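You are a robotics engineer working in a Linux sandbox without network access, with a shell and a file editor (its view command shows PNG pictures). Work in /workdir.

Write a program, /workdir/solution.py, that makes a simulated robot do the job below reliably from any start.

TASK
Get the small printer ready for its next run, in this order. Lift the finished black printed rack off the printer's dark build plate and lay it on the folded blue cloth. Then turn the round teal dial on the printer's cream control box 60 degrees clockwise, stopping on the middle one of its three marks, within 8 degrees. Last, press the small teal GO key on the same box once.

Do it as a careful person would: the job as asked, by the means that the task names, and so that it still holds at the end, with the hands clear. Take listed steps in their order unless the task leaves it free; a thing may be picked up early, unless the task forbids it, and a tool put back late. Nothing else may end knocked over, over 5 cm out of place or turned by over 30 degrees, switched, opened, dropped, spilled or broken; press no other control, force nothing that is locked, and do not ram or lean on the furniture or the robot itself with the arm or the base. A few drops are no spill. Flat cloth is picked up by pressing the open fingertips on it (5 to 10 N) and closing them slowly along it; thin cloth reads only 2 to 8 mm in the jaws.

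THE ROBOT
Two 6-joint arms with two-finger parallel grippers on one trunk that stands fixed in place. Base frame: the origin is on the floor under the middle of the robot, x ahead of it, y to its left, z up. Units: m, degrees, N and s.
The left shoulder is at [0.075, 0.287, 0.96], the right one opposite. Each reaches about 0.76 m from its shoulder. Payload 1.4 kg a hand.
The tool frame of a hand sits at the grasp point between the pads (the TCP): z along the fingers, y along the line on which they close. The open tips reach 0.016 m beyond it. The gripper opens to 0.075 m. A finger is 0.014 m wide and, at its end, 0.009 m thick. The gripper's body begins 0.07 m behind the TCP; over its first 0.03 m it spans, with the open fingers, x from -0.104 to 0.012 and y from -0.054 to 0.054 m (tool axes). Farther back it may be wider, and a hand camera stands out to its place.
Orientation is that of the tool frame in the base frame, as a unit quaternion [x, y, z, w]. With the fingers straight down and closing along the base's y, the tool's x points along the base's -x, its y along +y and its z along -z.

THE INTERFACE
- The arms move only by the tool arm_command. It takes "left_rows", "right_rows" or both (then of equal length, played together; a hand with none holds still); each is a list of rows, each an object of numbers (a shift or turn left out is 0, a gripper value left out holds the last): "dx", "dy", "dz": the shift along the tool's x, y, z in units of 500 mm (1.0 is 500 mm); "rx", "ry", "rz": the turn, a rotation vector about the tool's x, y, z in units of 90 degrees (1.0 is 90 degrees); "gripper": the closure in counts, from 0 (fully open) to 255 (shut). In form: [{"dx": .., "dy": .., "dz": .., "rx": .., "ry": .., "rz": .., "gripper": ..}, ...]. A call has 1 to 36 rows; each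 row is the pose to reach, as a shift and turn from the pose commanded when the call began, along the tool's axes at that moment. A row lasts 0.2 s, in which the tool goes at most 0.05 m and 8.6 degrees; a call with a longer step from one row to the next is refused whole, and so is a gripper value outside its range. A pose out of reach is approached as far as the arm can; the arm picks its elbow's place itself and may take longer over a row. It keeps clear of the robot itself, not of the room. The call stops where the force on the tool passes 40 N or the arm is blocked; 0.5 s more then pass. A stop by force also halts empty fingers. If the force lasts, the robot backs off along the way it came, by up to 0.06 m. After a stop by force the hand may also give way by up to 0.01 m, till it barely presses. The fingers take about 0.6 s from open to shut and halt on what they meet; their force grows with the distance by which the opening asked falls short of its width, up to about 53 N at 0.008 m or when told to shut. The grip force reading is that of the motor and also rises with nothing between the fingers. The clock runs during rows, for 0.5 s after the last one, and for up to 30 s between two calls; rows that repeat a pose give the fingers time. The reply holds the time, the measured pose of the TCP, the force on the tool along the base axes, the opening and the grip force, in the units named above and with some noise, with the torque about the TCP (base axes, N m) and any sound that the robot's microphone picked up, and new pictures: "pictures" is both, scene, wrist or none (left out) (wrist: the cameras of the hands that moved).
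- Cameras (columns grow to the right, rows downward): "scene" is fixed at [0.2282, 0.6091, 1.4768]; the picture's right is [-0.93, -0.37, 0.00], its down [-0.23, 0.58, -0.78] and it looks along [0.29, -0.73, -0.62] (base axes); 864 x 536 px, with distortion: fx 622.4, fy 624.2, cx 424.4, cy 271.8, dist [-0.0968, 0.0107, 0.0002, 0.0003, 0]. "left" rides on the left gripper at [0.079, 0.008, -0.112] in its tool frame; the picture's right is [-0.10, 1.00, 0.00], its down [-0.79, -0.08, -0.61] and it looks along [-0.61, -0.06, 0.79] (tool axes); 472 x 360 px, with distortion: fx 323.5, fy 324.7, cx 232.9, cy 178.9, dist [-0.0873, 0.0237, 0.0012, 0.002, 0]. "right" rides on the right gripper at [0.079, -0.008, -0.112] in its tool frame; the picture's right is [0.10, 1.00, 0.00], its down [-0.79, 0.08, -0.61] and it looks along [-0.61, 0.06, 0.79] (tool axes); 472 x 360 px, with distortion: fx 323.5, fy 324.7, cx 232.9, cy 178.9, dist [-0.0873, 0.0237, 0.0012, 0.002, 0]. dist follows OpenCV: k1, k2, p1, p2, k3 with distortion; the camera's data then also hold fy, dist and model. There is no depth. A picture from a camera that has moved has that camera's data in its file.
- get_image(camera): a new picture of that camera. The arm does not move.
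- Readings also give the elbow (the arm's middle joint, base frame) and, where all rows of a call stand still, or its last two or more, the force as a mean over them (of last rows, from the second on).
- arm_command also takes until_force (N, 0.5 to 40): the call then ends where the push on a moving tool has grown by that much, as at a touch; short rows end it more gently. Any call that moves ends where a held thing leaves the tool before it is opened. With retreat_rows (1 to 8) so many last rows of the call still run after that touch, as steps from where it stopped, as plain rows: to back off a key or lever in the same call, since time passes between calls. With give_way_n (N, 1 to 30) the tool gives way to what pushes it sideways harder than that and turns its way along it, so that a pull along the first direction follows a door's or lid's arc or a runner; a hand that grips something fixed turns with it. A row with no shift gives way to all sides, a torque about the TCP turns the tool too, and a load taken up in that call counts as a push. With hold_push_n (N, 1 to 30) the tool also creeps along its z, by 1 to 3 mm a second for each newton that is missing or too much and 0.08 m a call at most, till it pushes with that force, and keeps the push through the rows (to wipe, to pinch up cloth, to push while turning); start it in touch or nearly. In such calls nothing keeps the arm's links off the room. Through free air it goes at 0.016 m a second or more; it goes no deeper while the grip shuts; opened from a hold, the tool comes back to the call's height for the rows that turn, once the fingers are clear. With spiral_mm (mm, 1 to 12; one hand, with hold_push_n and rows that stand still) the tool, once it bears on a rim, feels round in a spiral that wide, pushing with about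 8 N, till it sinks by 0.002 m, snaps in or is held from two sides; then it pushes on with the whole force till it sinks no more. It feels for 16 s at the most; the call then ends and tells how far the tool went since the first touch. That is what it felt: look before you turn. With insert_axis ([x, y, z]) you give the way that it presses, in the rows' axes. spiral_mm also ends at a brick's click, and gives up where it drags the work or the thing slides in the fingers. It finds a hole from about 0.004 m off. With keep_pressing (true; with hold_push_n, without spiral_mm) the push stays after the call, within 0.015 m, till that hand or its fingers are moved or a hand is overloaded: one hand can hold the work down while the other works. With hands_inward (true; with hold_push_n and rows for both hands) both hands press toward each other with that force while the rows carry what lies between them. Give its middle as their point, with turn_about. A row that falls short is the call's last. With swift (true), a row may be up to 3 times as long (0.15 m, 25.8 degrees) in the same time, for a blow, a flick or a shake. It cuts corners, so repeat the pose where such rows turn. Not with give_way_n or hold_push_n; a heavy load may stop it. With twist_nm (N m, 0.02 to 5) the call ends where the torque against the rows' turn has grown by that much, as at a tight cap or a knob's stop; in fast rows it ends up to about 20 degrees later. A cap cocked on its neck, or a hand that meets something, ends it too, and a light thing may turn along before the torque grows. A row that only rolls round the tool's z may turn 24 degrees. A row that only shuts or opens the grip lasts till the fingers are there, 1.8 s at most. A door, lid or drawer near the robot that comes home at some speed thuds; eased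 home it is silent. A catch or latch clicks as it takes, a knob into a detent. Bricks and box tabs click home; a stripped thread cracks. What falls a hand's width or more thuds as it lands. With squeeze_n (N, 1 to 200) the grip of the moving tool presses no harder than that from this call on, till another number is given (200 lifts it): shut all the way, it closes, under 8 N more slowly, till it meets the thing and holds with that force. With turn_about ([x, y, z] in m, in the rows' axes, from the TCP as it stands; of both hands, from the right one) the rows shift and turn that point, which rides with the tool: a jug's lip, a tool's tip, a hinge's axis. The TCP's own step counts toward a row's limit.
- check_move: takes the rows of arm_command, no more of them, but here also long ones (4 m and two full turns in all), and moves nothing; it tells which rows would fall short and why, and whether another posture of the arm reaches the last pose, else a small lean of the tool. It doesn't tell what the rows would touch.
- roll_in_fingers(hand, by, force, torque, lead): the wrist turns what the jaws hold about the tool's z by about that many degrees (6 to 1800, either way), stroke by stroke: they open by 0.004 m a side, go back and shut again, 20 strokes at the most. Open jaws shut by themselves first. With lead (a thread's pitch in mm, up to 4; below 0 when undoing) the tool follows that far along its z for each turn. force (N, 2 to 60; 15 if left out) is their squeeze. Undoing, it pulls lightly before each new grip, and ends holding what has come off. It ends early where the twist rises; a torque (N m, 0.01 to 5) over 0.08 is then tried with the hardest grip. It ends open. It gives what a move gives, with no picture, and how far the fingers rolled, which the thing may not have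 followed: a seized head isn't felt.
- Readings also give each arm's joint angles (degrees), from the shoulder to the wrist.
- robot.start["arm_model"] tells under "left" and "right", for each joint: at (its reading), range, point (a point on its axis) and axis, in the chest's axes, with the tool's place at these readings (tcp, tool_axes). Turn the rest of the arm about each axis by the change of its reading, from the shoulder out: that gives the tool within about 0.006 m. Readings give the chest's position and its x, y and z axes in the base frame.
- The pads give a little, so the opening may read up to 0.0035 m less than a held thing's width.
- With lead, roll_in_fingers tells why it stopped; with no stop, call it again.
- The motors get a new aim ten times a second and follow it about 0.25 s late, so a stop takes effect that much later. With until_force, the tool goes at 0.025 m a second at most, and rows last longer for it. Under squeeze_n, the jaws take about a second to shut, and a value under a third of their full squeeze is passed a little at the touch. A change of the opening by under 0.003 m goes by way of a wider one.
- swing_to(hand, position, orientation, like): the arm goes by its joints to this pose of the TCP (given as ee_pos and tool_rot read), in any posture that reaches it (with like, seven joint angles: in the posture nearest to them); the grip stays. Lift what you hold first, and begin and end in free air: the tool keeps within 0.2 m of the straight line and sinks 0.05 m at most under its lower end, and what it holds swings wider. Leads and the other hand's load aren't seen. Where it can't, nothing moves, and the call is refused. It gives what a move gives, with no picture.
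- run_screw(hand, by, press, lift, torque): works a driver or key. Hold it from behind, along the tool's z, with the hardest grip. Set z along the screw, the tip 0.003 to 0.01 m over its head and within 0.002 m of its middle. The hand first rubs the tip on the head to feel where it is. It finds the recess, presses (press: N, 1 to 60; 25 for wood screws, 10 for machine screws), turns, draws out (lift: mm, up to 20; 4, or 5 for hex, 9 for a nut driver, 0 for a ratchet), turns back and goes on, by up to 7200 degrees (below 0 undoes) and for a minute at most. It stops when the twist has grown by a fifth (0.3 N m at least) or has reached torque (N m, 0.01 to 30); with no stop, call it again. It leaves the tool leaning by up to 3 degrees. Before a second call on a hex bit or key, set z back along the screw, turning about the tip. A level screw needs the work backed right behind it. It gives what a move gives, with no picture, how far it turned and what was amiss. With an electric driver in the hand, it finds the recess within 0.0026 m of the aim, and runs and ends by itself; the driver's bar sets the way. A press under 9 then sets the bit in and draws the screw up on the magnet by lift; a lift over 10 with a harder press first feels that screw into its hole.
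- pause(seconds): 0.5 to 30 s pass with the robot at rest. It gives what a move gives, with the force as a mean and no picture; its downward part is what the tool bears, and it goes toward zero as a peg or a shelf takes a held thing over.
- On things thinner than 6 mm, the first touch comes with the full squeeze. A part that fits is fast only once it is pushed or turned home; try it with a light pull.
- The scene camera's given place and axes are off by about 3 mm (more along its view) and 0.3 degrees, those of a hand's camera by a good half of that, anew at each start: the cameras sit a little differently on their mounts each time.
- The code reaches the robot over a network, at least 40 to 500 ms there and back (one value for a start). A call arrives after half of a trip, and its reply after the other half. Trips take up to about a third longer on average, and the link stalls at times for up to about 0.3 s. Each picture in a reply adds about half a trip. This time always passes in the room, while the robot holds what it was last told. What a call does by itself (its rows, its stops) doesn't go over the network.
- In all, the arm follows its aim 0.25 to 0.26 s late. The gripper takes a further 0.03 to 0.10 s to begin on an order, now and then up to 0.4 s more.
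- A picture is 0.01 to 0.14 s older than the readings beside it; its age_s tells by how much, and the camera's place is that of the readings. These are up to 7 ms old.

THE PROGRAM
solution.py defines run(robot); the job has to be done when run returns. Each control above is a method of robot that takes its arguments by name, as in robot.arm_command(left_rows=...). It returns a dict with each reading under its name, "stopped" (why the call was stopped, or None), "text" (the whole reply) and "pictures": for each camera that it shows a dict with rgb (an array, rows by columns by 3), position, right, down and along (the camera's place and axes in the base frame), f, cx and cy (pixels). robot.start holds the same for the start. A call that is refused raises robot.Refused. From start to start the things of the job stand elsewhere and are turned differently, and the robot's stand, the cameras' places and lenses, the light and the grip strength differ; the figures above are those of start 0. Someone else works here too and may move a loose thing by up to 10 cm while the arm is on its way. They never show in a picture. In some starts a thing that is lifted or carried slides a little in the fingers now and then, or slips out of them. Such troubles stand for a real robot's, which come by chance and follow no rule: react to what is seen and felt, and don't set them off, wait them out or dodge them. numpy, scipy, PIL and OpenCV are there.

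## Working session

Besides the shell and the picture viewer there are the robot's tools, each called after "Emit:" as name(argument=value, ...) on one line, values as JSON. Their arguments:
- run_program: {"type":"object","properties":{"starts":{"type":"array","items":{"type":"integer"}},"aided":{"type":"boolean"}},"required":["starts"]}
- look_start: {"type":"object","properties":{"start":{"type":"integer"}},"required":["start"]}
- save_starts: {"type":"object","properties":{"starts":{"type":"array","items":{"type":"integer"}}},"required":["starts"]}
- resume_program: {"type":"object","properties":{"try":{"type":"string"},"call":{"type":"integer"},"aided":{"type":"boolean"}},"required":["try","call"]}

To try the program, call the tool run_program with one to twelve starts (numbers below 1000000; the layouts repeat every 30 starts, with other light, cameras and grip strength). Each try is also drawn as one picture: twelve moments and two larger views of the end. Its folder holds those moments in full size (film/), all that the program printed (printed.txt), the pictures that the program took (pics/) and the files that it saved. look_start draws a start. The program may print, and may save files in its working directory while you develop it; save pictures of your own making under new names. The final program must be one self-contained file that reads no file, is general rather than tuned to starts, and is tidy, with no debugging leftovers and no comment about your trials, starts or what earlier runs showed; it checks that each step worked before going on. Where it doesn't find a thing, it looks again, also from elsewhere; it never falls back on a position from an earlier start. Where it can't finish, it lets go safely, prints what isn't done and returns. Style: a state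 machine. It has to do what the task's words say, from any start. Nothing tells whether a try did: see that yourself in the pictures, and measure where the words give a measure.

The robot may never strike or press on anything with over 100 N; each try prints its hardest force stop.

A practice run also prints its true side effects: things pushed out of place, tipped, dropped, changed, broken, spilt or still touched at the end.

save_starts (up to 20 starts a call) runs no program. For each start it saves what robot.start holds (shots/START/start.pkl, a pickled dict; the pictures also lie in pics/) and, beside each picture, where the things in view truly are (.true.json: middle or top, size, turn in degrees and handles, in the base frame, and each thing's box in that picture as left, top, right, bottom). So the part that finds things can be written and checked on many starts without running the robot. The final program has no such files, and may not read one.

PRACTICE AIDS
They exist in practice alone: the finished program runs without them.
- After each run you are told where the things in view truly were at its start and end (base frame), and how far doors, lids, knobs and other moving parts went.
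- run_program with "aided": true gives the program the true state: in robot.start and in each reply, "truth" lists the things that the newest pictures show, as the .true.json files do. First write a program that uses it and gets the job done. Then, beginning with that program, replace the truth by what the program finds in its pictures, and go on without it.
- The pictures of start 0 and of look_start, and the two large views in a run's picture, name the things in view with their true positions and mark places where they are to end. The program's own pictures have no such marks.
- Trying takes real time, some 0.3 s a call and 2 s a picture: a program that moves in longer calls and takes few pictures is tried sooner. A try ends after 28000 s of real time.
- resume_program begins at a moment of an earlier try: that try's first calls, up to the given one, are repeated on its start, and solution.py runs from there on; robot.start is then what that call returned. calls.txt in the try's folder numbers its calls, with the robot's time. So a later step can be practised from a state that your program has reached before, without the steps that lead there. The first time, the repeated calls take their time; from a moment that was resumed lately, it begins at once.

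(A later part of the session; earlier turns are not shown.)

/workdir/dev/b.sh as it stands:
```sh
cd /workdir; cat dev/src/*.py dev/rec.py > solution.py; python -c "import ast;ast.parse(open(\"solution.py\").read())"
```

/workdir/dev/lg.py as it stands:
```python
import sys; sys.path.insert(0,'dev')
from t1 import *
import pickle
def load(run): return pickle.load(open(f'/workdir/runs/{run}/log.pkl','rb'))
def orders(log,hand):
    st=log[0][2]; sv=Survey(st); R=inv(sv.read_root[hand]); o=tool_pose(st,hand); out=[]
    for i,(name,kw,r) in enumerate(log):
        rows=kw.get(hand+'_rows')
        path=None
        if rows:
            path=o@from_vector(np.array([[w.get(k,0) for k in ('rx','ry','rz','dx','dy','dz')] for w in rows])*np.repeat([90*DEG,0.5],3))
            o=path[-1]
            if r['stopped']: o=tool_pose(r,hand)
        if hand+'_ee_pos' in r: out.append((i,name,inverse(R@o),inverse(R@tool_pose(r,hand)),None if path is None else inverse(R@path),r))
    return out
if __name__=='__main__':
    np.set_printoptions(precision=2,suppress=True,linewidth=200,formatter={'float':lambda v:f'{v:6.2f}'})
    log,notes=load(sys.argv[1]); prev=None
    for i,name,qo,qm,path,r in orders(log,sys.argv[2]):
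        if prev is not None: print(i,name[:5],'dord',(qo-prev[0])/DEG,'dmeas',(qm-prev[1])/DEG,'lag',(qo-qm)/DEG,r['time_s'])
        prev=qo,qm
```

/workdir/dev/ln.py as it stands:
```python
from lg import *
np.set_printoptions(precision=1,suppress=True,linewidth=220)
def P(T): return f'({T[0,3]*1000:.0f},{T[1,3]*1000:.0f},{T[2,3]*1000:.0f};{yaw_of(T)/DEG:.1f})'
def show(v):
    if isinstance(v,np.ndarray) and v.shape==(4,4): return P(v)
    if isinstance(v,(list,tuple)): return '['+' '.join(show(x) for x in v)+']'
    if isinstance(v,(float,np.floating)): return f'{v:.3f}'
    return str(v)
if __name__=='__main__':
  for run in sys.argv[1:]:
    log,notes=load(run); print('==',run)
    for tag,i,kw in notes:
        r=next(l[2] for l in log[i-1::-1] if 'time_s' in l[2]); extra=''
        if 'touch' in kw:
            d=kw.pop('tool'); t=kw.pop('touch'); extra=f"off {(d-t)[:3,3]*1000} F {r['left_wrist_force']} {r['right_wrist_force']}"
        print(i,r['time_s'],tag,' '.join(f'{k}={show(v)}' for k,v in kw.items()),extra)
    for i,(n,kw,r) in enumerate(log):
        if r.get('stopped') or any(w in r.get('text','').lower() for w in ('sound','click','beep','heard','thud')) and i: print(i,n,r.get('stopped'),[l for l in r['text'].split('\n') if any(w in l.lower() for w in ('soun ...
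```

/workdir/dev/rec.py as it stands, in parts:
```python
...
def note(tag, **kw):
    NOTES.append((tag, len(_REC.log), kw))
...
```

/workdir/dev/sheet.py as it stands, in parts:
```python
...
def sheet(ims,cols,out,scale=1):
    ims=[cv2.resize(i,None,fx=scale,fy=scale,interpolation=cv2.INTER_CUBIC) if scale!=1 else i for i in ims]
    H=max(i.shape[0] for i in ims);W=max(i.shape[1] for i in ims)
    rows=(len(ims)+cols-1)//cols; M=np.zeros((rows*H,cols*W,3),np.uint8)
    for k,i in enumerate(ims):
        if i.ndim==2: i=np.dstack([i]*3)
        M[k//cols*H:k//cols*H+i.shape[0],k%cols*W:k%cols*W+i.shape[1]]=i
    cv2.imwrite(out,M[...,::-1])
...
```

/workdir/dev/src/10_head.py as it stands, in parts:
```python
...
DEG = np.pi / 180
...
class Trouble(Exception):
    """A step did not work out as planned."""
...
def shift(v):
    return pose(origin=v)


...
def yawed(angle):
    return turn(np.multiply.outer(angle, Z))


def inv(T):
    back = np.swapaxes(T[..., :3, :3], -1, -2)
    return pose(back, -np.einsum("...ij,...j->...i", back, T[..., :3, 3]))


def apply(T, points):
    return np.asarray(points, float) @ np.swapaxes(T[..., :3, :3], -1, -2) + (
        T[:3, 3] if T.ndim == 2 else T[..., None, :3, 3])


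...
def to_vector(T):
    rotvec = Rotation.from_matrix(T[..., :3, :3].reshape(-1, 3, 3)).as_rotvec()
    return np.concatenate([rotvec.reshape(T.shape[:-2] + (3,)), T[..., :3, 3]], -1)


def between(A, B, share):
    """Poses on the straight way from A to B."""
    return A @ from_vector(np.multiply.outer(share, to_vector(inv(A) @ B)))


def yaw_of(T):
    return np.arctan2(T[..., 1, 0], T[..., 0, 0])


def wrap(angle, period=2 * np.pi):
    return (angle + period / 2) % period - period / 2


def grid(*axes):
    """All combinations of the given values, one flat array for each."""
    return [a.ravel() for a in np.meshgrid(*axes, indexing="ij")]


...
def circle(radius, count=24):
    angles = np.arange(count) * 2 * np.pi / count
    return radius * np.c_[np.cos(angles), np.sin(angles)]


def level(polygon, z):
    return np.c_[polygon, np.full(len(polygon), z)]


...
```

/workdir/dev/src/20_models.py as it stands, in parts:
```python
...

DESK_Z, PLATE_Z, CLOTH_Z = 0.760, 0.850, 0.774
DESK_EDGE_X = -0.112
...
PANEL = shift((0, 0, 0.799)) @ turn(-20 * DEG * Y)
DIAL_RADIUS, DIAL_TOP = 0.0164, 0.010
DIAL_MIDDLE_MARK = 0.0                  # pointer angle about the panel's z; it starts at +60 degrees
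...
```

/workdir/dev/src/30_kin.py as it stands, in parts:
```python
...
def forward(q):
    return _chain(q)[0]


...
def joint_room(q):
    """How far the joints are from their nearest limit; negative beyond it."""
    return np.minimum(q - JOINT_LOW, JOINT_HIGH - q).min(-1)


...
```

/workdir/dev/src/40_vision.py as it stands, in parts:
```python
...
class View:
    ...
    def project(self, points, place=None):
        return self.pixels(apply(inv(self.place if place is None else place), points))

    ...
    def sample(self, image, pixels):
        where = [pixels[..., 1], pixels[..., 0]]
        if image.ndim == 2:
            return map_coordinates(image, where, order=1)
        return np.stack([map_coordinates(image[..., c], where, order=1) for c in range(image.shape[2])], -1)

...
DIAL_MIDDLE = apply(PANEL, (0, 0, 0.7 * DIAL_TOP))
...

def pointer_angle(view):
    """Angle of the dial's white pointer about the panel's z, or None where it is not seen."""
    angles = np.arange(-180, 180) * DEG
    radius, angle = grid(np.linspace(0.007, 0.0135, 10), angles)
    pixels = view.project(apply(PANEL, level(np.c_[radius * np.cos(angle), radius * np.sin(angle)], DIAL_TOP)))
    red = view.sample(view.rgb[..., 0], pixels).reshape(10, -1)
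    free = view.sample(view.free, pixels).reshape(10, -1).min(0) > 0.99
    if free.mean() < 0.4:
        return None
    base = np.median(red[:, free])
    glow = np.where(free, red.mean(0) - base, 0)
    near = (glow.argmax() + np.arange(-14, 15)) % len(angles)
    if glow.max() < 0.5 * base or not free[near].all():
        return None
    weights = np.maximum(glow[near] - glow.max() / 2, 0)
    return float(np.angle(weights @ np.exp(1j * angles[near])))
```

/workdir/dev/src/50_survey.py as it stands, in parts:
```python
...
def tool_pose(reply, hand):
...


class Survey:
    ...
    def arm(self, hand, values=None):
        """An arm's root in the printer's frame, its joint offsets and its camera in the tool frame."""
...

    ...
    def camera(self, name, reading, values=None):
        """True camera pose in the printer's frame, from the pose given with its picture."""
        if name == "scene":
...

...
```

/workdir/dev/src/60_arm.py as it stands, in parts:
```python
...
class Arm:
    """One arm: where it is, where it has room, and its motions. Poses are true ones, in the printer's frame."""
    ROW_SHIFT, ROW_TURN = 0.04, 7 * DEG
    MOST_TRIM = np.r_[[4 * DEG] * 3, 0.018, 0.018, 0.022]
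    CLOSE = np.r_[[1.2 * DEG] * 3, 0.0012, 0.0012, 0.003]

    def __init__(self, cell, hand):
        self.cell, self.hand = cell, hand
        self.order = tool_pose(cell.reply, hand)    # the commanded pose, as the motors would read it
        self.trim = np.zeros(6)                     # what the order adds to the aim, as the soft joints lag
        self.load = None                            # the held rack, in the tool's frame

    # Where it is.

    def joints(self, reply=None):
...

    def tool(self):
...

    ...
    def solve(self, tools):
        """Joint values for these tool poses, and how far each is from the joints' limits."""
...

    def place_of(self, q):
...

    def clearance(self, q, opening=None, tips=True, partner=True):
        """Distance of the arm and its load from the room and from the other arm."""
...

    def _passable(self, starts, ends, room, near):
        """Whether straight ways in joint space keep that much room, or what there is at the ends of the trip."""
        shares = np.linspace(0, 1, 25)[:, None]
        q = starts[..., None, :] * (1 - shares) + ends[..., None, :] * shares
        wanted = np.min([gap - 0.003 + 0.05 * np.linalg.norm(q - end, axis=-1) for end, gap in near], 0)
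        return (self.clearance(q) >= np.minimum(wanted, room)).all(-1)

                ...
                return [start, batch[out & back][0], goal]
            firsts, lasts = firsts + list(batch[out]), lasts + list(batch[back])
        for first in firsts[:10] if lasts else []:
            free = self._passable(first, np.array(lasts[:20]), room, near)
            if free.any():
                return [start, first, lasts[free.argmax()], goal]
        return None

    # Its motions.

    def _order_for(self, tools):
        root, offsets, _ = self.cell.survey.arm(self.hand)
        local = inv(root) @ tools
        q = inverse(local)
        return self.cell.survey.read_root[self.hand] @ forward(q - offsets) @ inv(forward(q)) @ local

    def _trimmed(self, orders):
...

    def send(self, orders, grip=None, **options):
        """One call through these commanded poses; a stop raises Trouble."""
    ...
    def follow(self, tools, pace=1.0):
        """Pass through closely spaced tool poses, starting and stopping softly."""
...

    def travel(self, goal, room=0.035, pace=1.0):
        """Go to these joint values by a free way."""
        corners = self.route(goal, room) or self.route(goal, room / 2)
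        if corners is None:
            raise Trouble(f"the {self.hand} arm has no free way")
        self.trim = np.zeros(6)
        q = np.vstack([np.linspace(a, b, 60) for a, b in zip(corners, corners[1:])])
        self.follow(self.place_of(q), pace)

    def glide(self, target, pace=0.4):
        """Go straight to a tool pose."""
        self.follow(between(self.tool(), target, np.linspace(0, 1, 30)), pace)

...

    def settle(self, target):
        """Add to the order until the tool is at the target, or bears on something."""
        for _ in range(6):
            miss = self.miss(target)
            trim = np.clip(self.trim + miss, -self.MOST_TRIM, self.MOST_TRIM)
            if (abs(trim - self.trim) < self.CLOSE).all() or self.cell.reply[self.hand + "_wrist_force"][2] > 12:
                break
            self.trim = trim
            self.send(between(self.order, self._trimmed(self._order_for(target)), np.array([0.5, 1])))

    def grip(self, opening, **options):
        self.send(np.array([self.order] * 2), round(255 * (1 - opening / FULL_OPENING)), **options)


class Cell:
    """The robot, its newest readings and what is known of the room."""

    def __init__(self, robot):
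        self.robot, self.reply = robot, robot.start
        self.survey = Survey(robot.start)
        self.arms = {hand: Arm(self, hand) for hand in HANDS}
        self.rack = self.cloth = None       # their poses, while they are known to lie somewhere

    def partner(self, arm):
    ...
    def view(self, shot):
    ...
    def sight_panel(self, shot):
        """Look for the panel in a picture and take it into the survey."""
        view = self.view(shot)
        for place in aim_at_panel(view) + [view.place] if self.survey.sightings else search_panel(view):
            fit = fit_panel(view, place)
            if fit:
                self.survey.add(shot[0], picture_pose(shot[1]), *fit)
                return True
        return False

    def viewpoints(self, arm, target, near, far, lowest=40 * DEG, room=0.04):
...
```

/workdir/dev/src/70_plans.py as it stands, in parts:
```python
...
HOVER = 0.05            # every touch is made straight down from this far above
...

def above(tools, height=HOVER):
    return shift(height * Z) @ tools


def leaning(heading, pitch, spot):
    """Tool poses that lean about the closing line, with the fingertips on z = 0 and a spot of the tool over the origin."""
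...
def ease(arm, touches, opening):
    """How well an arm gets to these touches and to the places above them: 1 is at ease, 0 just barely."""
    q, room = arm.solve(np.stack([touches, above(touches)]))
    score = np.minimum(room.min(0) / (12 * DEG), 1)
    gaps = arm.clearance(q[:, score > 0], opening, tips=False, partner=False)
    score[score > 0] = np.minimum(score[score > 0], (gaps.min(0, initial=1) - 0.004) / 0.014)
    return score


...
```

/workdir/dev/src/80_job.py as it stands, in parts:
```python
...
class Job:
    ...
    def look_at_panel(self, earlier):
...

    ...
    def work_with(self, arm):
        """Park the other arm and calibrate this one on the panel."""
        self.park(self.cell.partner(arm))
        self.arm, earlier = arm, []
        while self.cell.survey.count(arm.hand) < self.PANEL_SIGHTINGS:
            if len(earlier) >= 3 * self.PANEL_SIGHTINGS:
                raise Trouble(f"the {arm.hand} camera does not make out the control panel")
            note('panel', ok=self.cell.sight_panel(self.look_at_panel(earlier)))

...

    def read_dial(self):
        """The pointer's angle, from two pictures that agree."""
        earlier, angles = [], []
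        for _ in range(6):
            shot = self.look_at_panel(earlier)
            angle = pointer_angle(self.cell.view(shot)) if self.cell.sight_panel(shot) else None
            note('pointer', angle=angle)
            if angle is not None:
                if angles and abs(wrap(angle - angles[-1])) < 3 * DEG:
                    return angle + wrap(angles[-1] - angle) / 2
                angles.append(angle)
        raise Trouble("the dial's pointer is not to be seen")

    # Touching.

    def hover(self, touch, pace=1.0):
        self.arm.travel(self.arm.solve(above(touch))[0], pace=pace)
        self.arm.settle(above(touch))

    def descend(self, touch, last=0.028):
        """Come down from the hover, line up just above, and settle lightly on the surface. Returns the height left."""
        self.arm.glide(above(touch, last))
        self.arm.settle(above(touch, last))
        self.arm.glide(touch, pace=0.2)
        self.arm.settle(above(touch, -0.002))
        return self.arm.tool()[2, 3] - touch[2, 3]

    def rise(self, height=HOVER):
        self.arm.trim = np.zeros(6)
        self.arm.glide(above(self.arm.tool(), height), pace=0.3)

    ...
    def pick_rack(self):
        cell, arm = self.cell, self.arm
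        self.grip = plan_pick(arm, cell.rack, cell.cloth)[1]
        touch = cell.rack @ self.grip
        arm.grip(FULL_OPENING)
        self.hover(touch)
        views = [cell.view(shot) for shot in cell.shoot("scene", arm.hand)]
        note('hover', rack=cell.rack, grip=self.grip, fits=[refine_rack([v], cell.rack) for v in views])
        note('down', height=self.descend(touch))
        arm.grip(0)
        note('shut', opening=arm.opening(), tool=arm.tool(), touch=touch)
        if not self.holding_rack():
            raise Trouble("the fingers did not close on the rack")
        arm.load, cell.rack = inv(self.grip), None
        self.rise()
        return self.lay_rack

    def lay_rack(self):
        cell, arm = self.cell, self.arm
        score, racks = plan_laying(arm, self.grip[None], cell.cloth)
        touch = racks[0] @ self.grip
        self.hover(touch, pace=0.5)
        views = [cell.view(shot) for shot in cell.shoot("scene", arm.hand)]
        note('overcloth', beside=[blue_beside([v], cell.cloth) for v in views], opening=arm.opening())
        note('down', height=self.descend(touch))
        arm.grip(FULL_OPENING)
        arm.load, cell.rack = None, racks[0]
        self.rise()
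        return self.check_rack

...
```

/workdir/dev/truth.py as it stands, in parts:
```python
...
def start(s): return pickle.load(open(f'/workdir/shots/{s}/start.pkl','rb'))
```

```bash
cd /workdir; python dev/ln.py $(ls runs | tail -1)
```

```text
== 010_start1
5 6.6 panel ok=True 
8 13.0 panel ok=True 
11 16.9 panel ok=True 
14 21.3 panel ok=True 
16 22.6 cloth cloth=(16,292,774;0.0) share=0.902 
18 24.3 racks fits=[[(72,-188,850;-0.0) 0.804] [(-16,-267,850;90.4) 0.381] [(-35,-275,850;-89.6) 0.185] [(76,-180,850;180.0) 0.204]] 
21 28.3 racks fits=[[(73,-188,850;0.4) 0.755] [(74,-215,850;180.0) 0.169] [(73,-189,850;0.4) 0.754] [(-28,-240,850;-90.0) 0.160]] 
25 39.3 racks fits=[[(74,-188,850;0.0) 0.705] [(72,-152,850;180.0) 0.252] [(76,-215,850;-179.9) 0.212] [(187,-187,850;-90.0) 0.303]] 
32 52.1 hover rack=(74,-188,850;0.0) grip=(-20,0,15;180.0) fits=[[(73,-188,850;0.4) 0.771] [(81,-187,850;1.1) 0.519]] 
43 65.0 down height=0.004 
44 66.2 shut opening=0.063 off [ 1.7 -0.9  5.1] F [0.6, 1.1, -0.2] [0.7, 0.1, 3.0]
51 82.4 overcloth beside=[0.027 0.078] opening=0.062 
60 93.0 down height=0.015 
67 101.3 laid fit=[(19,294,774;15.0) 0.642] rack=(16,292,774;15.0) cloth=[(12,292,774;84.0) 0.618] 
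70 105.9 pointer angle=1.034 
73 112.7 pointer angle=0.983 
83 130.0 down height=0.001 
84 131.2 shut opening=0.032 off [-0.1  1.2  0.6] F [1.2, -0.3, 0.3] [-4.3, -2.7, 6.6]
85 135.6 turned tool=(-5,1,814;145.0) 
91 142.9 pointer angle=-0.010 
94 149.5 pointer angle=0.069 
97 153.9 pointer angle=-0.089 
100 159.3 pointer angle=0.153 
103 163.6 pointer angle=0.041 
107 171.7 pointer angle=-0.117 
84 arm_command None ['heard: click']
```

View /workdir/runs/010_start1/film.png

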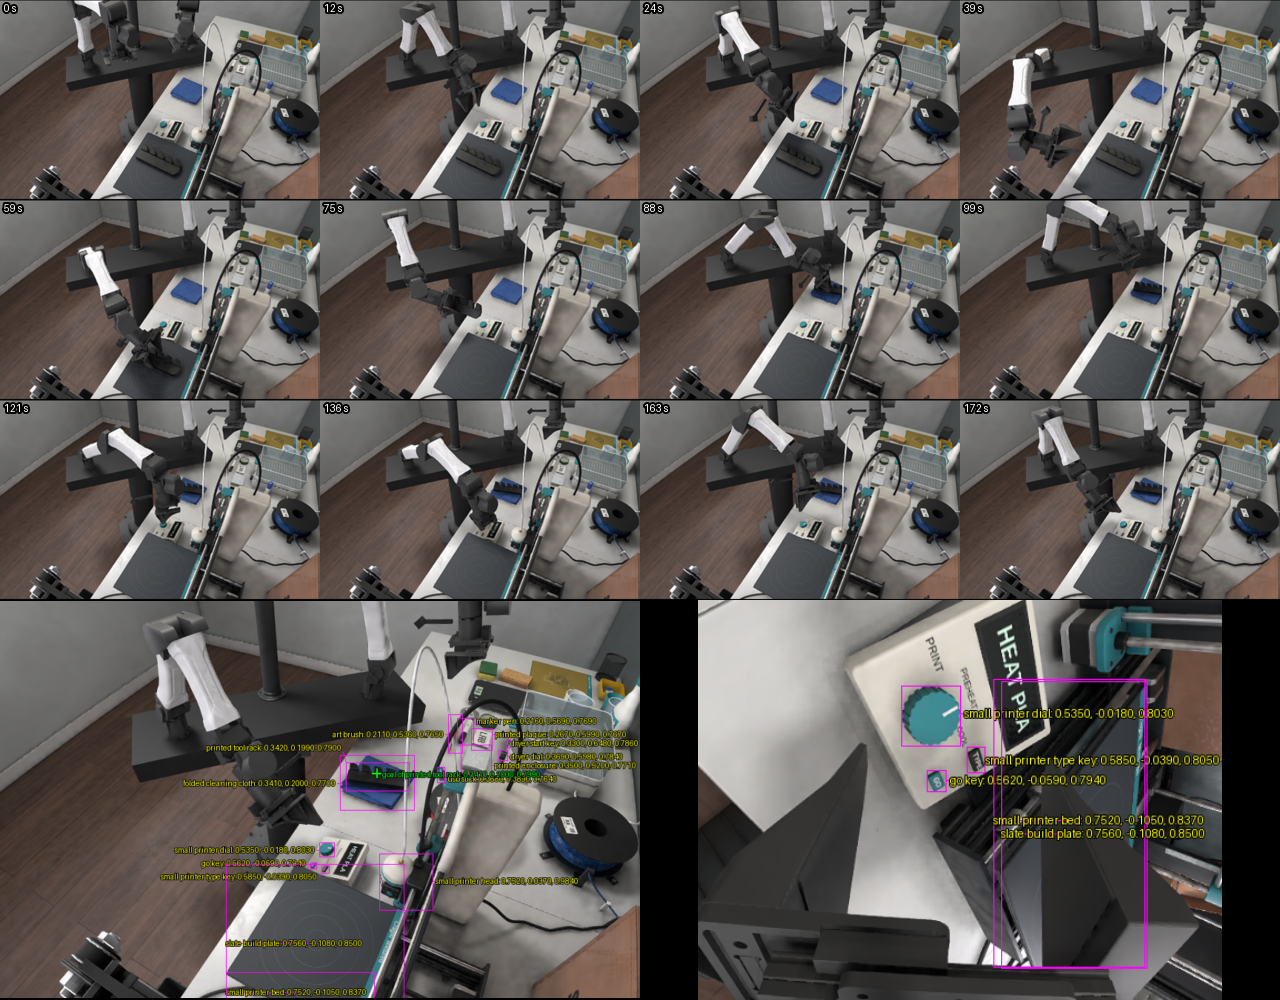

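```bash
cd /workdir; cat > dev/rp.py <<'E'
"""replay helpers: rebuild the cell from a log"""
from ln import *
exec(''.join(open(f).read() for f in sorted(glob.glob('dev/src/[6-7]*.py'))),globals())
class R: pass
def shots_of(log):
    out=[]; last=log[0][2]
    for i,(n,kw,r) in enumerate(log):
        if 'time_s' in r and 'left_ee_pos' in r: last=r
        if n=='get_image': out.append((i,(kw['camera'],r['pictures'][kw['camera']],last)))
    return out
def cell_of(log,notes,tags=('panel',),upto=10**9):
    r=R(); r.start=log[0][2]; c=Cell(r); c.sight_panel(('scene',r.start['pictures']['scene'],r.start))
    S=dict(shots_of(log))
    for tag,i,kw in notes:
        if tag in tags and i<=upto and i-1 in S: c.sight_panel(S[i-1])
    return c,S
gam=lambda im: np.clip(((im/255.)**0.6)*330,0,255).astype(np.uint8)
E
cat > dev/v3.py <<'E'
from rp import *
log,notes=load('010_start1'); c,S=cell_of(log,notes,('panel','pointer'))
ims=[]
for tag,i,kw in notes:
    if tag in('pointer',):
        v=c.view(S[i-1]); g=np.arange(-0.03,0.03,0.0002); x,y=grid(g[::-1],g[::-1])
        im=v.sample(v.rgb,v.project(apply(PANEL,level(np.c_[x,y],DIAL_TOP)))).reshape(len(g),len(g),3).astype(np.uint8).copy()
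        cv2.circle(im,(150,150),82,(255,0,0),1); cv2.drawMarker(im,(150,150),(255,0,0)); ims.append(im)
        print(apply(inv(PANEL),v.place[:3,3])*1000,pointer_angle(v))
sheet(ims,4,'dev/z.png')
E
python dev/v3.py
```

```text
[-91.5  22.4 246.3] 1.0669102869462257
[-89.   11.6 224.1] 1.0559152577470068
[-69.1  26.9 226.9] -0.02472470300419296
[-68.1 -11.6 245. ] 0.06791606940994
[108.  141.1 196.5] -0.09331888932770017
[  -1.9 -160.6  152. ] 0.15132729593549474
[-74.3  18.  216.5] 0.034337170161415
[-48.  103.9 187.7] -0.11722018569590323
```

View /workdir/dev/z.png

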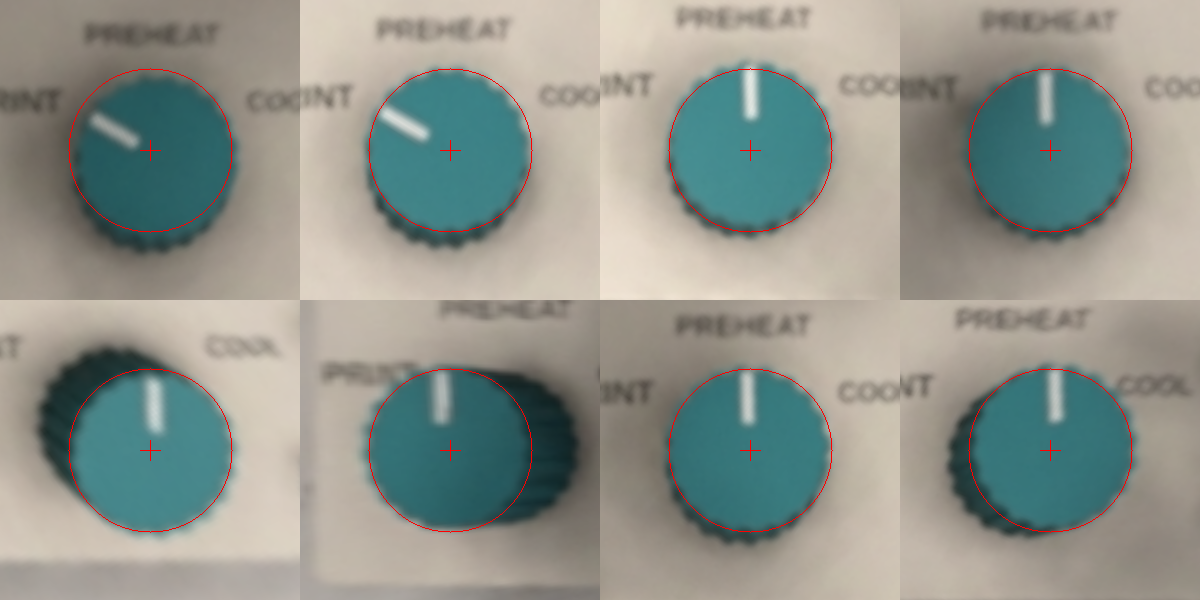

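```bash
cd /workdir; cat > dev/v4.py <<'E'
from rp import *
import copy
log,notes=load('010_start1'); c,S=cell_of(log,notes,('panel','pointer'))
def blob(v,h):
    g=np.arange(-0.014,0.0141,0.00025); x,y=grid(g,g); k=np.hypot(x,y)<0.014; x,y=x[k],y[k]
    red=v.sample(v.rgb[...,0],v.project(apply(PANEL,level(np.c_[x,y],h)))); gl=red-np.median(red); w=np.maximum(gl-gl.max()*0.4,0); z=x+1j*y; m=(w@z)/w.sum()
    ax=np.angle(w@(z-m)**2)/2; a=np.angle(m); return a/DEG,(a+wrap(ax-a,np.pi))/DEG
sg=c.survey.sightings
for s in sg: 
    d=to_vector(inv(shift(DIAL_MIDDLE))@c.survey.camera(s[0],s[1])@inv(s[2])@shift(DIAL_MIDDLE)); print(s[0],d[:3]/DEG,d[3:]*1000)
k=5
for tag,i,kw in notes:
    if tag in('pointer',):
        v=c.view(S[i-1]); a=blob(v,0.0116); v.place=sg[k][2]; k+=1
        print(np.array(a),*[np.array(blob(v,h)) for h in (0.0105,0.011,0.0116,0.012)])
E
python dev/v4.py
```

```text
scene [0.1 0.1 0. ] [-0.1  0.4 -0.7]
right [ 0.1  0.  -0.1] [-0.  -0.1 -1.1]
right [-0.2  0.1 -0.1] [ 0.   0.4 -0.1]
right [ 0.2 -0.1  0.1] [-0.3  0.5  0.5]
right [ 0.   0.1 -0. ] [ 0.1 -0.3 -0.3]
right [-0.1  0.  -0.3] [-0.6 -1.5 -1.6]
right [-0.2 -0.   0.1] [-0.3  0.4 -0. ]
right [ 0.1 -0.3 -0.1] [ 0.8 -0.3  0.4]
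right [-0.1  0.1  0. ] [ 0.3  0.5 -0.2]
right [-0.   0.1  0.2] [-0.5  0.3  0.9]
right [ 0.1  0.  -0. ] [ 0.3 -0.3  0.5]
right [-0.  -0.2 -0. ] [ 0.2  0.2 -0.3]
right [ 0.1 -0.1  0.1] [ 0.1 -0.5  0.6]
[65.8 58.3] [58.7 59.8] [59.9 59.7] [61.2 59.7] [62.2 59.7]
[64.1 60.7] [58.8 60.7] [59.9 60.7] [61.3 60.6] [62.2 60.6]
[-0.3  1.7] [0.6 1.8] [1.  1.7] [1.5 1.6] [1.8 1.6]
[3.7 0.9] [0.8 1. ] [0.6 0.9] [0.5 0.9] [0.3 0.8]
[1.2 2.8] [-1.2  2.6] [1.  2.6] [3.6 2.7] [ 4.7 18.3]
[-1.5  0.3] [5.1 0.6] [1.8 0.6] [-2.2  0.4] [ -2.8 -33.5]
[2.9 1.3] [0.7 1.5] [1.  1.4] [1.3 1.4] [1.5 1.3]
[-1.5  1.5] [-0.7  1.4] [1.1 1.5] [3.3 1.5] [4.7 1.4]
```

```bash
cd /workdir; cat > dev/l5.py <<'E'
from rp import *
run=sys.argv[1]; a,b=int(sys.argv[2]),int(sys.argv[3]); hand=sys.argv[4] if len(sys.argv)>4 else 'right'
log,notes=load(run); c,S=cell_of(log,notes,('panel','pointer'),upto=a); root,off,_=c.survey.arm(hand)
for i,name,qo,qm,path,r in orders(log,hand):
    if a<=i<=b:
        O,M=root@forward(qo+off),root@forward(qm+off)
        print(i,name[:5],r['time_s'],'order',O[:3,3]*1000,'meas',M[:3,3]*1000,'pitch %.1f yaw %.1f roll %.1f bend %.0f'%(np.degrees(np.arcsin(-M[2,2])),np.degrees(np.arctan2(-M[0,1],M[1,1])),np.degrees(M[2,1]),qm[2]/DEG),'F',r[hand+'_wrist_force'],r[hand+'_opening'])
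E
python dev/l5.py 010_start1 26 62; python dev/l5.py 010_start1 74 88
```

```text
26 arm_c 47.1 order [ -19.8 -204.2  967.8] meas [ -20.1 -204.4  961.6] pitch 31.6 yaw -60.4 roll 47.8 bend 29 F [14.5, -1.9, 0.5] 0.075
27 arm_c 50.1 order [  53.5 -188.5  914.6] meas [  53.7 -188.4  923.7] pitch 32.2 yaw -0.1 roll 0.3 bend 27 F [-12.0, -2.6, -0.4] 0.075
28 arm_c 51.0 order [  53.3 -188.6  905.5] meas [  53.2 -189.2  913.9] pitch 33.1 yaw 0.2 roll -0.2 bend 27 F [3.6, -0.1, 1.0] 0.075
29 pause 52.1 order [  53.3 -188.6  905.5] meas [  53.3 -188.9  913.6] pitch 33.1 yaw 0.0 roll -0.3 bend 28 F [-1.9, -1.1, 0.7] 0.075
32 arm_c 54.1 order [  53.3 -188.6  883.5] meas [  53.4 -188.6  889.6] pitch 33.5 yaw 0.2 roll -0.1 bend 31 F [2.3, -0.5, -0.1] 0.075
33 arm_c 55.1 order [  53.4 -188.5  886.5] meas [  51.7 -188.8  881.1] pitch 33.8 yaw -0.0 roll 0.2 bend 33 F [5.7, 0.5, -0.1] 0.075
34 arm_c 56.1 order [  55.2 -188.2  898. ] meas [  52.1 -188.4  883. ] pitch 33.5 yaw -0.1 roll 0.2 bend 33 F [4.7, 0.7, -2.8] 0.075
35 arm_c 57.1 order [  56.6 -188.3  907.6] meas [  53.6 -188.6  893.1] pitch 33.0 yaw -0.0 roll -0.2 bend 32 F [2.2, -0.1, -2.2] 0.075
36 arm_c 58.8 order [  56.6 -188.3  879.5] meas [  55.1 -189.4  877.2] pitch 32.3 yaw 0.0 roll -0.6 bend 35 F [6.3, 1.0, 0.4] 0.075
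37 arm_c 59.8 order [  54.9 -187.4  862.9] meas [  55.8 -190.   872.7] pitch 32.0 yaw -0.1 roll -0.8 bend 36 F [-5.8, -0.6, 1.0] 0.075
38 arm_c 60.9 order [  52.6 -185.9  852.9] meas [  55.4 -190.4  868.3] pitch 32.0 yaw 0.1 roll -0.2 bend 36 F [-16.0, -2.7, 2.1] 0.075
39 arm_c 61.9 order [  50.7 -184.   847.2] meas [  57.9 -189.   868.3] pitch 31.6 yaw 0.0 roll -0.3 bend 36 F [-1.9, 0.0, 2.0] 0.075
40 arm_c 62.9 order [  46.4 -183.5  841.5] meas [  55.6 -188.4  867.9] pitch 32.5 yaw 0.4 roll -0.3 bend 35 F [-7.5, -0.7, 1.8] 0.075
41 arm_c 64.0 order [  44.3 -183.5  841.1] meas [  55.6 -188.6  868.4] pitch 32.5 yaw 0.2 roll -0.4 bend 36 F [8.7, 1.0, 3.3] 0.075
42 arm_c 65.0 order [  42.3 -183.3  841.1] meas [  56.2 -189.   868.1] pitch 32.2 yaw 0.1 roll -0.4 bend 36 F [5.6, 0.4, 2.8] 0.075
43 arm_c 66.2 order [  42.3 -183.3  841.1] meas [  55.2 -189.4  869.7] pitch 32.2 yaw -0.0 roll -0.5 bend 36 F [0.7, 0.1, 3.0] 0.0626
44 arm_c 68.6 order [  55.2 -189.4  919.7] meas [  52.8 -189.1  913.5] pitch 33.1 yaw -0.1 roll -0.0 bend 28 F [-6.1, -0.4, -1.8] 0.0626
45 arm_c 75.3 order [-103.5  -27.4  931.7] meas [-104.6  -27.8  923. ] pitch 22.7 yaw -0.5 roll 39.0 bend 101 F [3.4, 0.9, -0.1] 0.0626
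46 arm_c 80.3 order [ -3.3 286.8 838.6] meas [-10.2 284.7 834.3] pitch 34.4 yaw 15.0 roll 0.5 bend 94 F [-0.1, 0.5, -0.2] 0.0618
47 arm_c 81.3 order [  3.6 288.9 842.9] meas [ -2.  286.9 838.4] pitch 33.1 yaw 14.9 roll -0.0 bend 93 F [-1.1, -3.7, 2.2] 0.0618
48 pause 82.4 order [  3.6 288.9 842.9] meas [ -1.9 287.1 838.6] pitch 32.9 yaw 15.0 roll 0.0 bend 93 F [-0.8, -3.3, 1.0] 0.0618
51 arm_c 84.1 order [  3.6 288.9 820.9] meas [  1.2 288.4 821.9] pitch 32.3 yaw 15.0 roll -0.0 bend 93 F [-0.3, 1.0, 1.2] 0.0618
52 arm_c 85.0 order [ -1.  287.4 815.6] meas [ -2.1 287.5 817. ] pitch 32.7 yaw 15.0 roll -0.1 bend 94 F [1.1, 0.4, 0.6] 0.0618
53 arm_c 86.0 order [ -2.3 286.7 815.2] meas [ -3.7 286.4 814.8] pitch 33.0 yaw 14.9 roll -0.2 bend 94 F [-0.7, -1.8, 1.3] 0.0618
54 arm_c 87.8 order [ -2.3 286.7 787.2] meas [  5.  288.9 804.8] pitch 29.9 yaw 15.0 roll 0.0 bend 95 F [-0.8, -0.4, 3.6] 0.0618
55 arm_c 88.8 order [-10.5 284.6 767. ] meas [  7.8 290.7 802.5] pitch 29.2 yaw 15.0 roll 0.2 bend 94 F [-2.2, -3.9, 6.3] 0.0618
56 arm_c 89.8 order [-21.3 281.  765.6] meas [  7.5 290.7 803. ] pitch 29.1 yaw 14.9 roll 0.5 bend 94 F [2.5, 4.9, -0.1] 0.0618
57 arm_c 90.8 order [-26.3 282.8 765.6] meas [  4.4 290.9 803.2] pitch 29.5 yaw 15.1 roll 0.9 bend 95 F [1.3, 2.5, 0.9] 0.0618
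58 arm_c 91.8 order [-28.1 284.4 765.6] meas [  3.8 291.6 803.2] pitch 29.5 yaw 15.1 roll 0.9 bend 95 F [2.3, 3.7, 1.5] 0.0618
59 arm_c 93.0 order [-29.1 285.4 765.6] meas [  3.1 291.9 803.1] pitch 29.5 yaw 15.1 roll 0.9 bend 95 F [2.4, 3.6, 1.1] 0.0618
60 arm_c 94.2 order [-29.1 285.4 765.6] meas [ -3.3 290.  796.8] pitch 30.8 yaw 15.0 roll 0.9 bend 96 F [1.0, 0.7, 2.4] 0.0749
61 arm_c 96.7 order [ -3.3 290.  846.8] meas [ -6.4 287.6 835.6] pitch 32.2 yaw 15.0 roll 1.0 bend 95 F [-0.3, 0.0, -1.2] 0.0749
62 arm_c 99.0 order [-107.3  248.1  918.2] meas [-109.8  246.5  909.5] pitch 61.4 yaw 37.0 roll -16.0 bend 84 F [0.4, 0.2, -2.6] 0.0749
74 arm_c 120.7 order [ -5.1   0.  863.1] meas [ -5.2  -0.6 867.5] pitch 69.4 yaw 22.3 roll -7.8 bend 36 F [-11.1, -8.2, -1.4] 0.0543
75 arm_c 121.7 order [ -5.    0.6 858.7] meas [ -5.7  -0.6 863.4] pitch 69.9 yaw 22.6 roll -7.9 bend 36 F [-6.2, -4.4, -0.7] 0.0543
76 arm_c 123.1 order [ -5.    0.6 836.7] meas [ -4.7  -0.7 843.6] pitch 69.8 yaw 22.8 roll -8.0 bend 39 F [0.3, -0.2, 1.3] 0.0543
77 arm_c 124.9 order [ -5.    0.6 808.7] meas [ -3.2  -0.3 817.7] pitch 69.6 yaw 22.9 roll -8.0 bend 43 F [-1.3, -0.1, 1.1] 0.0543
78 arm_c 125.9 order [ -6.9   0.8 800.1] meas [ -3.7  -0.1 814.8] pitch 69.7 yaw 22.7 roll -8.3 bend 43 F [-3.9, -3.0, 3.6] 0.0543
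79 arm_c 126.8 order [ -8.3   0.9 796.4] meas [ -3.8  -0.4 814.9] pitch 69.7 yaw 22.7 roll -8.3 bend 43 F [-0.9, -1.9, 3.9] 0.0543
80 arm_c 128.0 order [ -9.7   1.3 792.6] meas [ -4.3  -1.6 814.2] pitch 69.7 yaw 22.6 roll -8.2 bend 43 F [-9.8, -5.0, 4.4] 0.0543
81 arm_c 129.0 order [-10.6   2.9 789.5] meas [ -3.3   0.3 814.3] pitch 69.6 yaw 22.7 roll -8.3 bend 44 F [4.0, 2.2, 8.8] 0.0543
82 arm_c 130.0 order [-12.3   2.6 789.6] meas [ -4.   -0.5 814.4] pitch 69.6 yaw 22.7 roll -8.3 bend 44 F [-0.8, 0.1, 5.4] 0.0537
83 arm_c 131.2 order [-12.3   2.6 789.6] meas [ -5.2   1.2 813.7] pitch 69.9 yaw 22.7 roll -8.0 bend 44 F [-4.3, -2.7, 6.6] 0.0322
84 arm_c 135.6 order [-12.4   2.7 791.7] meas [ -4.7   1.3 814.3] pitch 69.9 yaw -31.8 roll 10.7 bend 39 F [4.9, 3.1, 6.7] 0.0322
85 arm_c 136.7 order [-12.4   2.7 791.7] meas [ -8.8  -4.  812.9] pitch 70.5 yaw -32.5 roll 10.6 bend 39 F [0.8, -1.5, 5.3] 0.0542
86 arm_c 139.1 order [ -8.8  -4.  862.9] meas [ -8.4  -4.2 862. ] pitch 70.4 yaw -32.6 roll 10.6 bend 31 F [4.4, 2.4, 0.0] 0.0541
87 arm_c 140.3 order [ -8.8  -4.  862.9] meas [-10.3  -4.  858.5] pitch 70.9 yaw -32.7 roll 10.5 bend 31 F [4.5, 2.0, 0.0] 0.0749
88 arm_c 141.9 order [-37.5  -5.  914.8] meas [-36.1  -5.7 908.8] pitch 70.3 yaw -28.9 roll 10.6 bend 36 F [-1.3, -0.5, -1.4] 0.0749
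```

```bash
cd /workdir; python - <<'E'
p='dev/src/20_models.py'; s=open(p).read()
s=s.replace("0.760, 0.850, 0.774","0.760, 0.850, 0.780").replace("DIAL_RADIUS, DIAL_TOP = 0.0164, 0.010","DIAL_RADIUS, DIAL_TOP, POINTER_TOP = 0.0164, 0.010, 0.011")
open(p,'w').write(s)
p='dev/src/40_vision.py'; s=open(p).read()
s=s[:s.index("def pointer_angle")]+'''def pointer_angle(view):
    """Angle of the dial's white pointer about the panel's z, or None where it is not clearly seen."""
    spots = np.transpose(grid(*[np.linspace(-0.014, 0.014, 113)] * 2))
    spots = spots[np.linalg.norm(spots, axis=1) < 0.014]
    pixels = view.project(apply(PANEL, level(spots, POINTER_TOP)))
    red = view.sample(view.rgb[..., 0], pixels)
    glow = red - np.median(red)
    if view.sample(view.free, pixels).min() < 0.99 or glow.max() < 0.4 * np.median(red):
        return None
    weights, spots = np.maximum(glow - 0.4 * glow.max(), 0), spots @ (1, 1j)
    middle = np.average(spots, weights=weights)
    skew = wrap(np.angle(weights @ (spots - middle) ** 2) / 2 - np.angle(middle), np.pi)
    return np.angle(middle) + skew / 2 if abs(skew) < 5 * DEG and abs(middle) > 0.007 else None


'''
open(p,'w').write(s)

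p='dev/src/60_arm.py'; s=open(p).read()
old=s[s.index("    def _passable("):s.index("    # Its motions.")]
new='''    def _route(self, start, goal, vias, joints_of, room):
        """Joint values along a free way of up to three straight legs, or None.

        The legs are straight in some coordinates that joints_of turns into joint values. Close to its
        ends, the way needs no more room than there is at them.
        """
        ends = joints_of(np.array([start, goal]))
        end_gaps = self.clearance(ends)

        def passable(starts, stops):
            q = joints_of(np.linspace(starts, stops, 25, axis=-2))
            wanted = (end_gaps - 0.003 + 0.05 * np.linalg.norm(q[..., None, :] - ends, axis=-1)).min(-1)
            inside = joint_room(q) > min(joint_room(ends).min(), 5 * DEG) - DEG
            return (inside & (self.clearance(q) >= np.minimum(wanted, room))).all(-1)

        def way(*corners):
            return joints_of(np.vstack([np.linspace(a, b, 60) for a, b in zip(corners, corners[1:])]))

        if passable(start, goal):
            return way(start, goal)
        vias = vias[joint_room(joints_of(vias)) > 6 * DEG]
        vias = vias[self.clearance(joints_of(vias)) > room]
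        vias = vias[np.argsort(np.linalg.norm(joints_of(vias)[:, None] - ends, axis=-1).sum(1))]
        firsts, lasts = [], []
        for batch in np.array_split(vias, len(vias) // 20 + 1) if len(vias) else []:
            out, back = passable(start, batch), passable(batch, goal)
            if (out & back).any():
                return way(start, batch[out & back][0], goal)
            firsts, lasts = firsts + list(batch[out]), lasts + list(batch[back])
        for first in firsts[:10] if lasts else []:
            free = passable(first, np.array(lasts[:20]))
            if free.any():
                return way(start, first, lasts[free.argmax()], goal)
        return None

    def route(self, goal, room):
        """A free way to these joint values, or None."""
        start, random = self.joints(), np.random.default_rng(0)
        vias = start + (goal - start) * random.random((600, 1))
        vias = vias + random.normal(size=(600, 6)) * random.uniform(5, 45, (600, 1)) * DEG
        return self._route(start, goal, vias, lambda q: q, room)

    def level_route(self, target, room):
        """A free way to a tool pose on which the load stays level and over the desk, or None."""
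        here, there, random = self.tool() @ self.load, target @ self.load, np.random.default_rng(0)
        start = np.r_[here[:3, 3], yaw_of(here)]
        goal = np.r_[there[:3, 3], start[3] + wrap(yaw_of(there) - start[3])]
        vias = start + (goal - start) * random.random((600, 1)) + random.normal(size=(600, 4)) * (0.04, 0.04, 0.03, 0.3)
        vias = vias[vias[:, 0] > DESK_EDGE_X + 0.07]
        return self._route(start, goal, vias, lambda v: self.solve(shift(v[..., :3]) @ yawed(v[..., 3]) @ inv(self.load))[0], room)

'''
s=s.replace(old,new)
old=s[s.index("    def travel("):s.index("    def glide(")]
new='''    def travel(self, goal, room=0.035):
        """Go to these joint values by a free way; a load is carried slowly."""
        for wanted in (room, room / 2):
            way = self.route(goal, wanted)
            if way is not None:
                self.trim = np.zeros(6)
                return self.follow(self.place_of(way), 1.0 if self.load is None else 0.5)
        raise Trouble(f"the {self.hand} arm has no free way")

    def carry(self, target, room=0.025):
        """Bring the load to a tool pose, level if that can be done."""
        way = self.level_route(target, room)
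        if way is None:
            return self.travel(self.solve(target)[0], room)
        self.trim = np.zeros(6)
        self.follow(self.place_of(way), 0.5)

'''
s=s.replace(old,new)
old=s[s.index("    def settle("):s.index("    def grip(")]
new='''    def settle(self, target):
        """In free air: add to the order until the tool is at the target."""
        for _ in range(6):
            miss = self.miss(target)
            if (abs(miss) < self.CLOSE).all():
                break
            self.trim = np.clip(self.trim + miss, -self.MOST_TRIM, self.MOST_TRIM)
            self.send(between(self.order, self._trimmed(self._order_for(target)), np.array([0.5, 1])))

    def land(self, target):
        """Sink to the target or onto what is in the way, bearing on it lightly. Returns the height that is left."""
        self.glide(above(target, 0.003), pace=0.2)
        for _ in range(5):
            height = -self.miss(target)[5]
            bearing = tool_pose(self.cell.reply, self.hand)[2, 3] - self.order[2, 3]
            if height < 0.001 or bearing > self.BEARING:
                break
            step = min(height + 0.002, self.BEARING + 0.003 - bearing)
            self.trim[5] -= step
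            self.send(above(self.order, -step * np.array([0.5, 1])))
        return -self.miss(target)[5]

'''
s=s.replace(old,new).replace('''0.0012, 0.0012, 0.003]
''','''0.0012, 0.0012, 0.003]
    BEARING = 0.014         # an order this far below the tool is more than the joints' friction explains
''')
open(p,'w').write(s)

p='dev/src/70_plans.py'; s=open(p).read()
s=s.replace('''def above(tools, height=HOVER):
    return shift(height * Z) @ tools


''','').replace("above(touches)","above(touches, HOVER)")
open(p,'w').write(s)
p='dev/src/10_head.py'; s=open(p).read()
s=s.replace('''def inv(T):''','''def above(T, height):
    return shift(np.multiply.outer(height, Z)) @ T


def inv(T):''')
open(p,'w').write(s)

p='dev/src/80_job.py'; s=open(p).read()
old=s[s.index("    def read_dial("):s.index("    def rise(")]
new='''    def read_dial(self):
        earlier = []
        for _ in range(6):
            view = self.cell.sight_panel(self.look_at_panel(earlier))
            angle = pointer_angle(view) if view else None
            note('pointer', angle=angle)
            if angle is not None:
                return angle
        raise Trouble("the dial's pointer is not to be seen")

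    # Touching.

    def hover(self, touch):
        target = above(touch, HOVER)
        if self.arm.load is None:
            self.arm.travel(self.arm.solve(target)[0])
        else:
            self.arm.carry(target)
        self.arm.settle(target)

    def descend(self, touch):
        """Come down from the hover, line up once more and land. Returns the height that is left."""
        self.arm.glide(above(touch, 0.03))
        self.arm.settle(above(touch, 0.03))
        return self.arm.land(touch)

'''
s=s.replace(old,new).replace("self.hover(touch, pace=0.5)","self.hover(touch)")
s=s.replace('''        arm.load, cell.rack = inv(self.grip), None
''','''        self.grip = inv(cell.rack) @ arm.tool()
        arm.load, cell.rack = inv(self.grip), None
''').replace("ok=self.cell.sight_panel(self.look_at_panel(earlier)))","ok=bool(self.cell.sight_panel(self.look_at_panel(earlier))))")
open(p,'w').write(s)
p='dev/src/60_arm.py'; s=open(p).read()
s=s.replace('''take it into the survey."""''','''take it into the survey. Returns the view, placed by the panel, or None."""''').replace('''*fit)
                return True
        return False''','''*fit)
                view.place = fit[0]
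                return view
        return None''')
open(p,'w').write(s)
E
sh dev/b.sh
```

```text
(no output)
```

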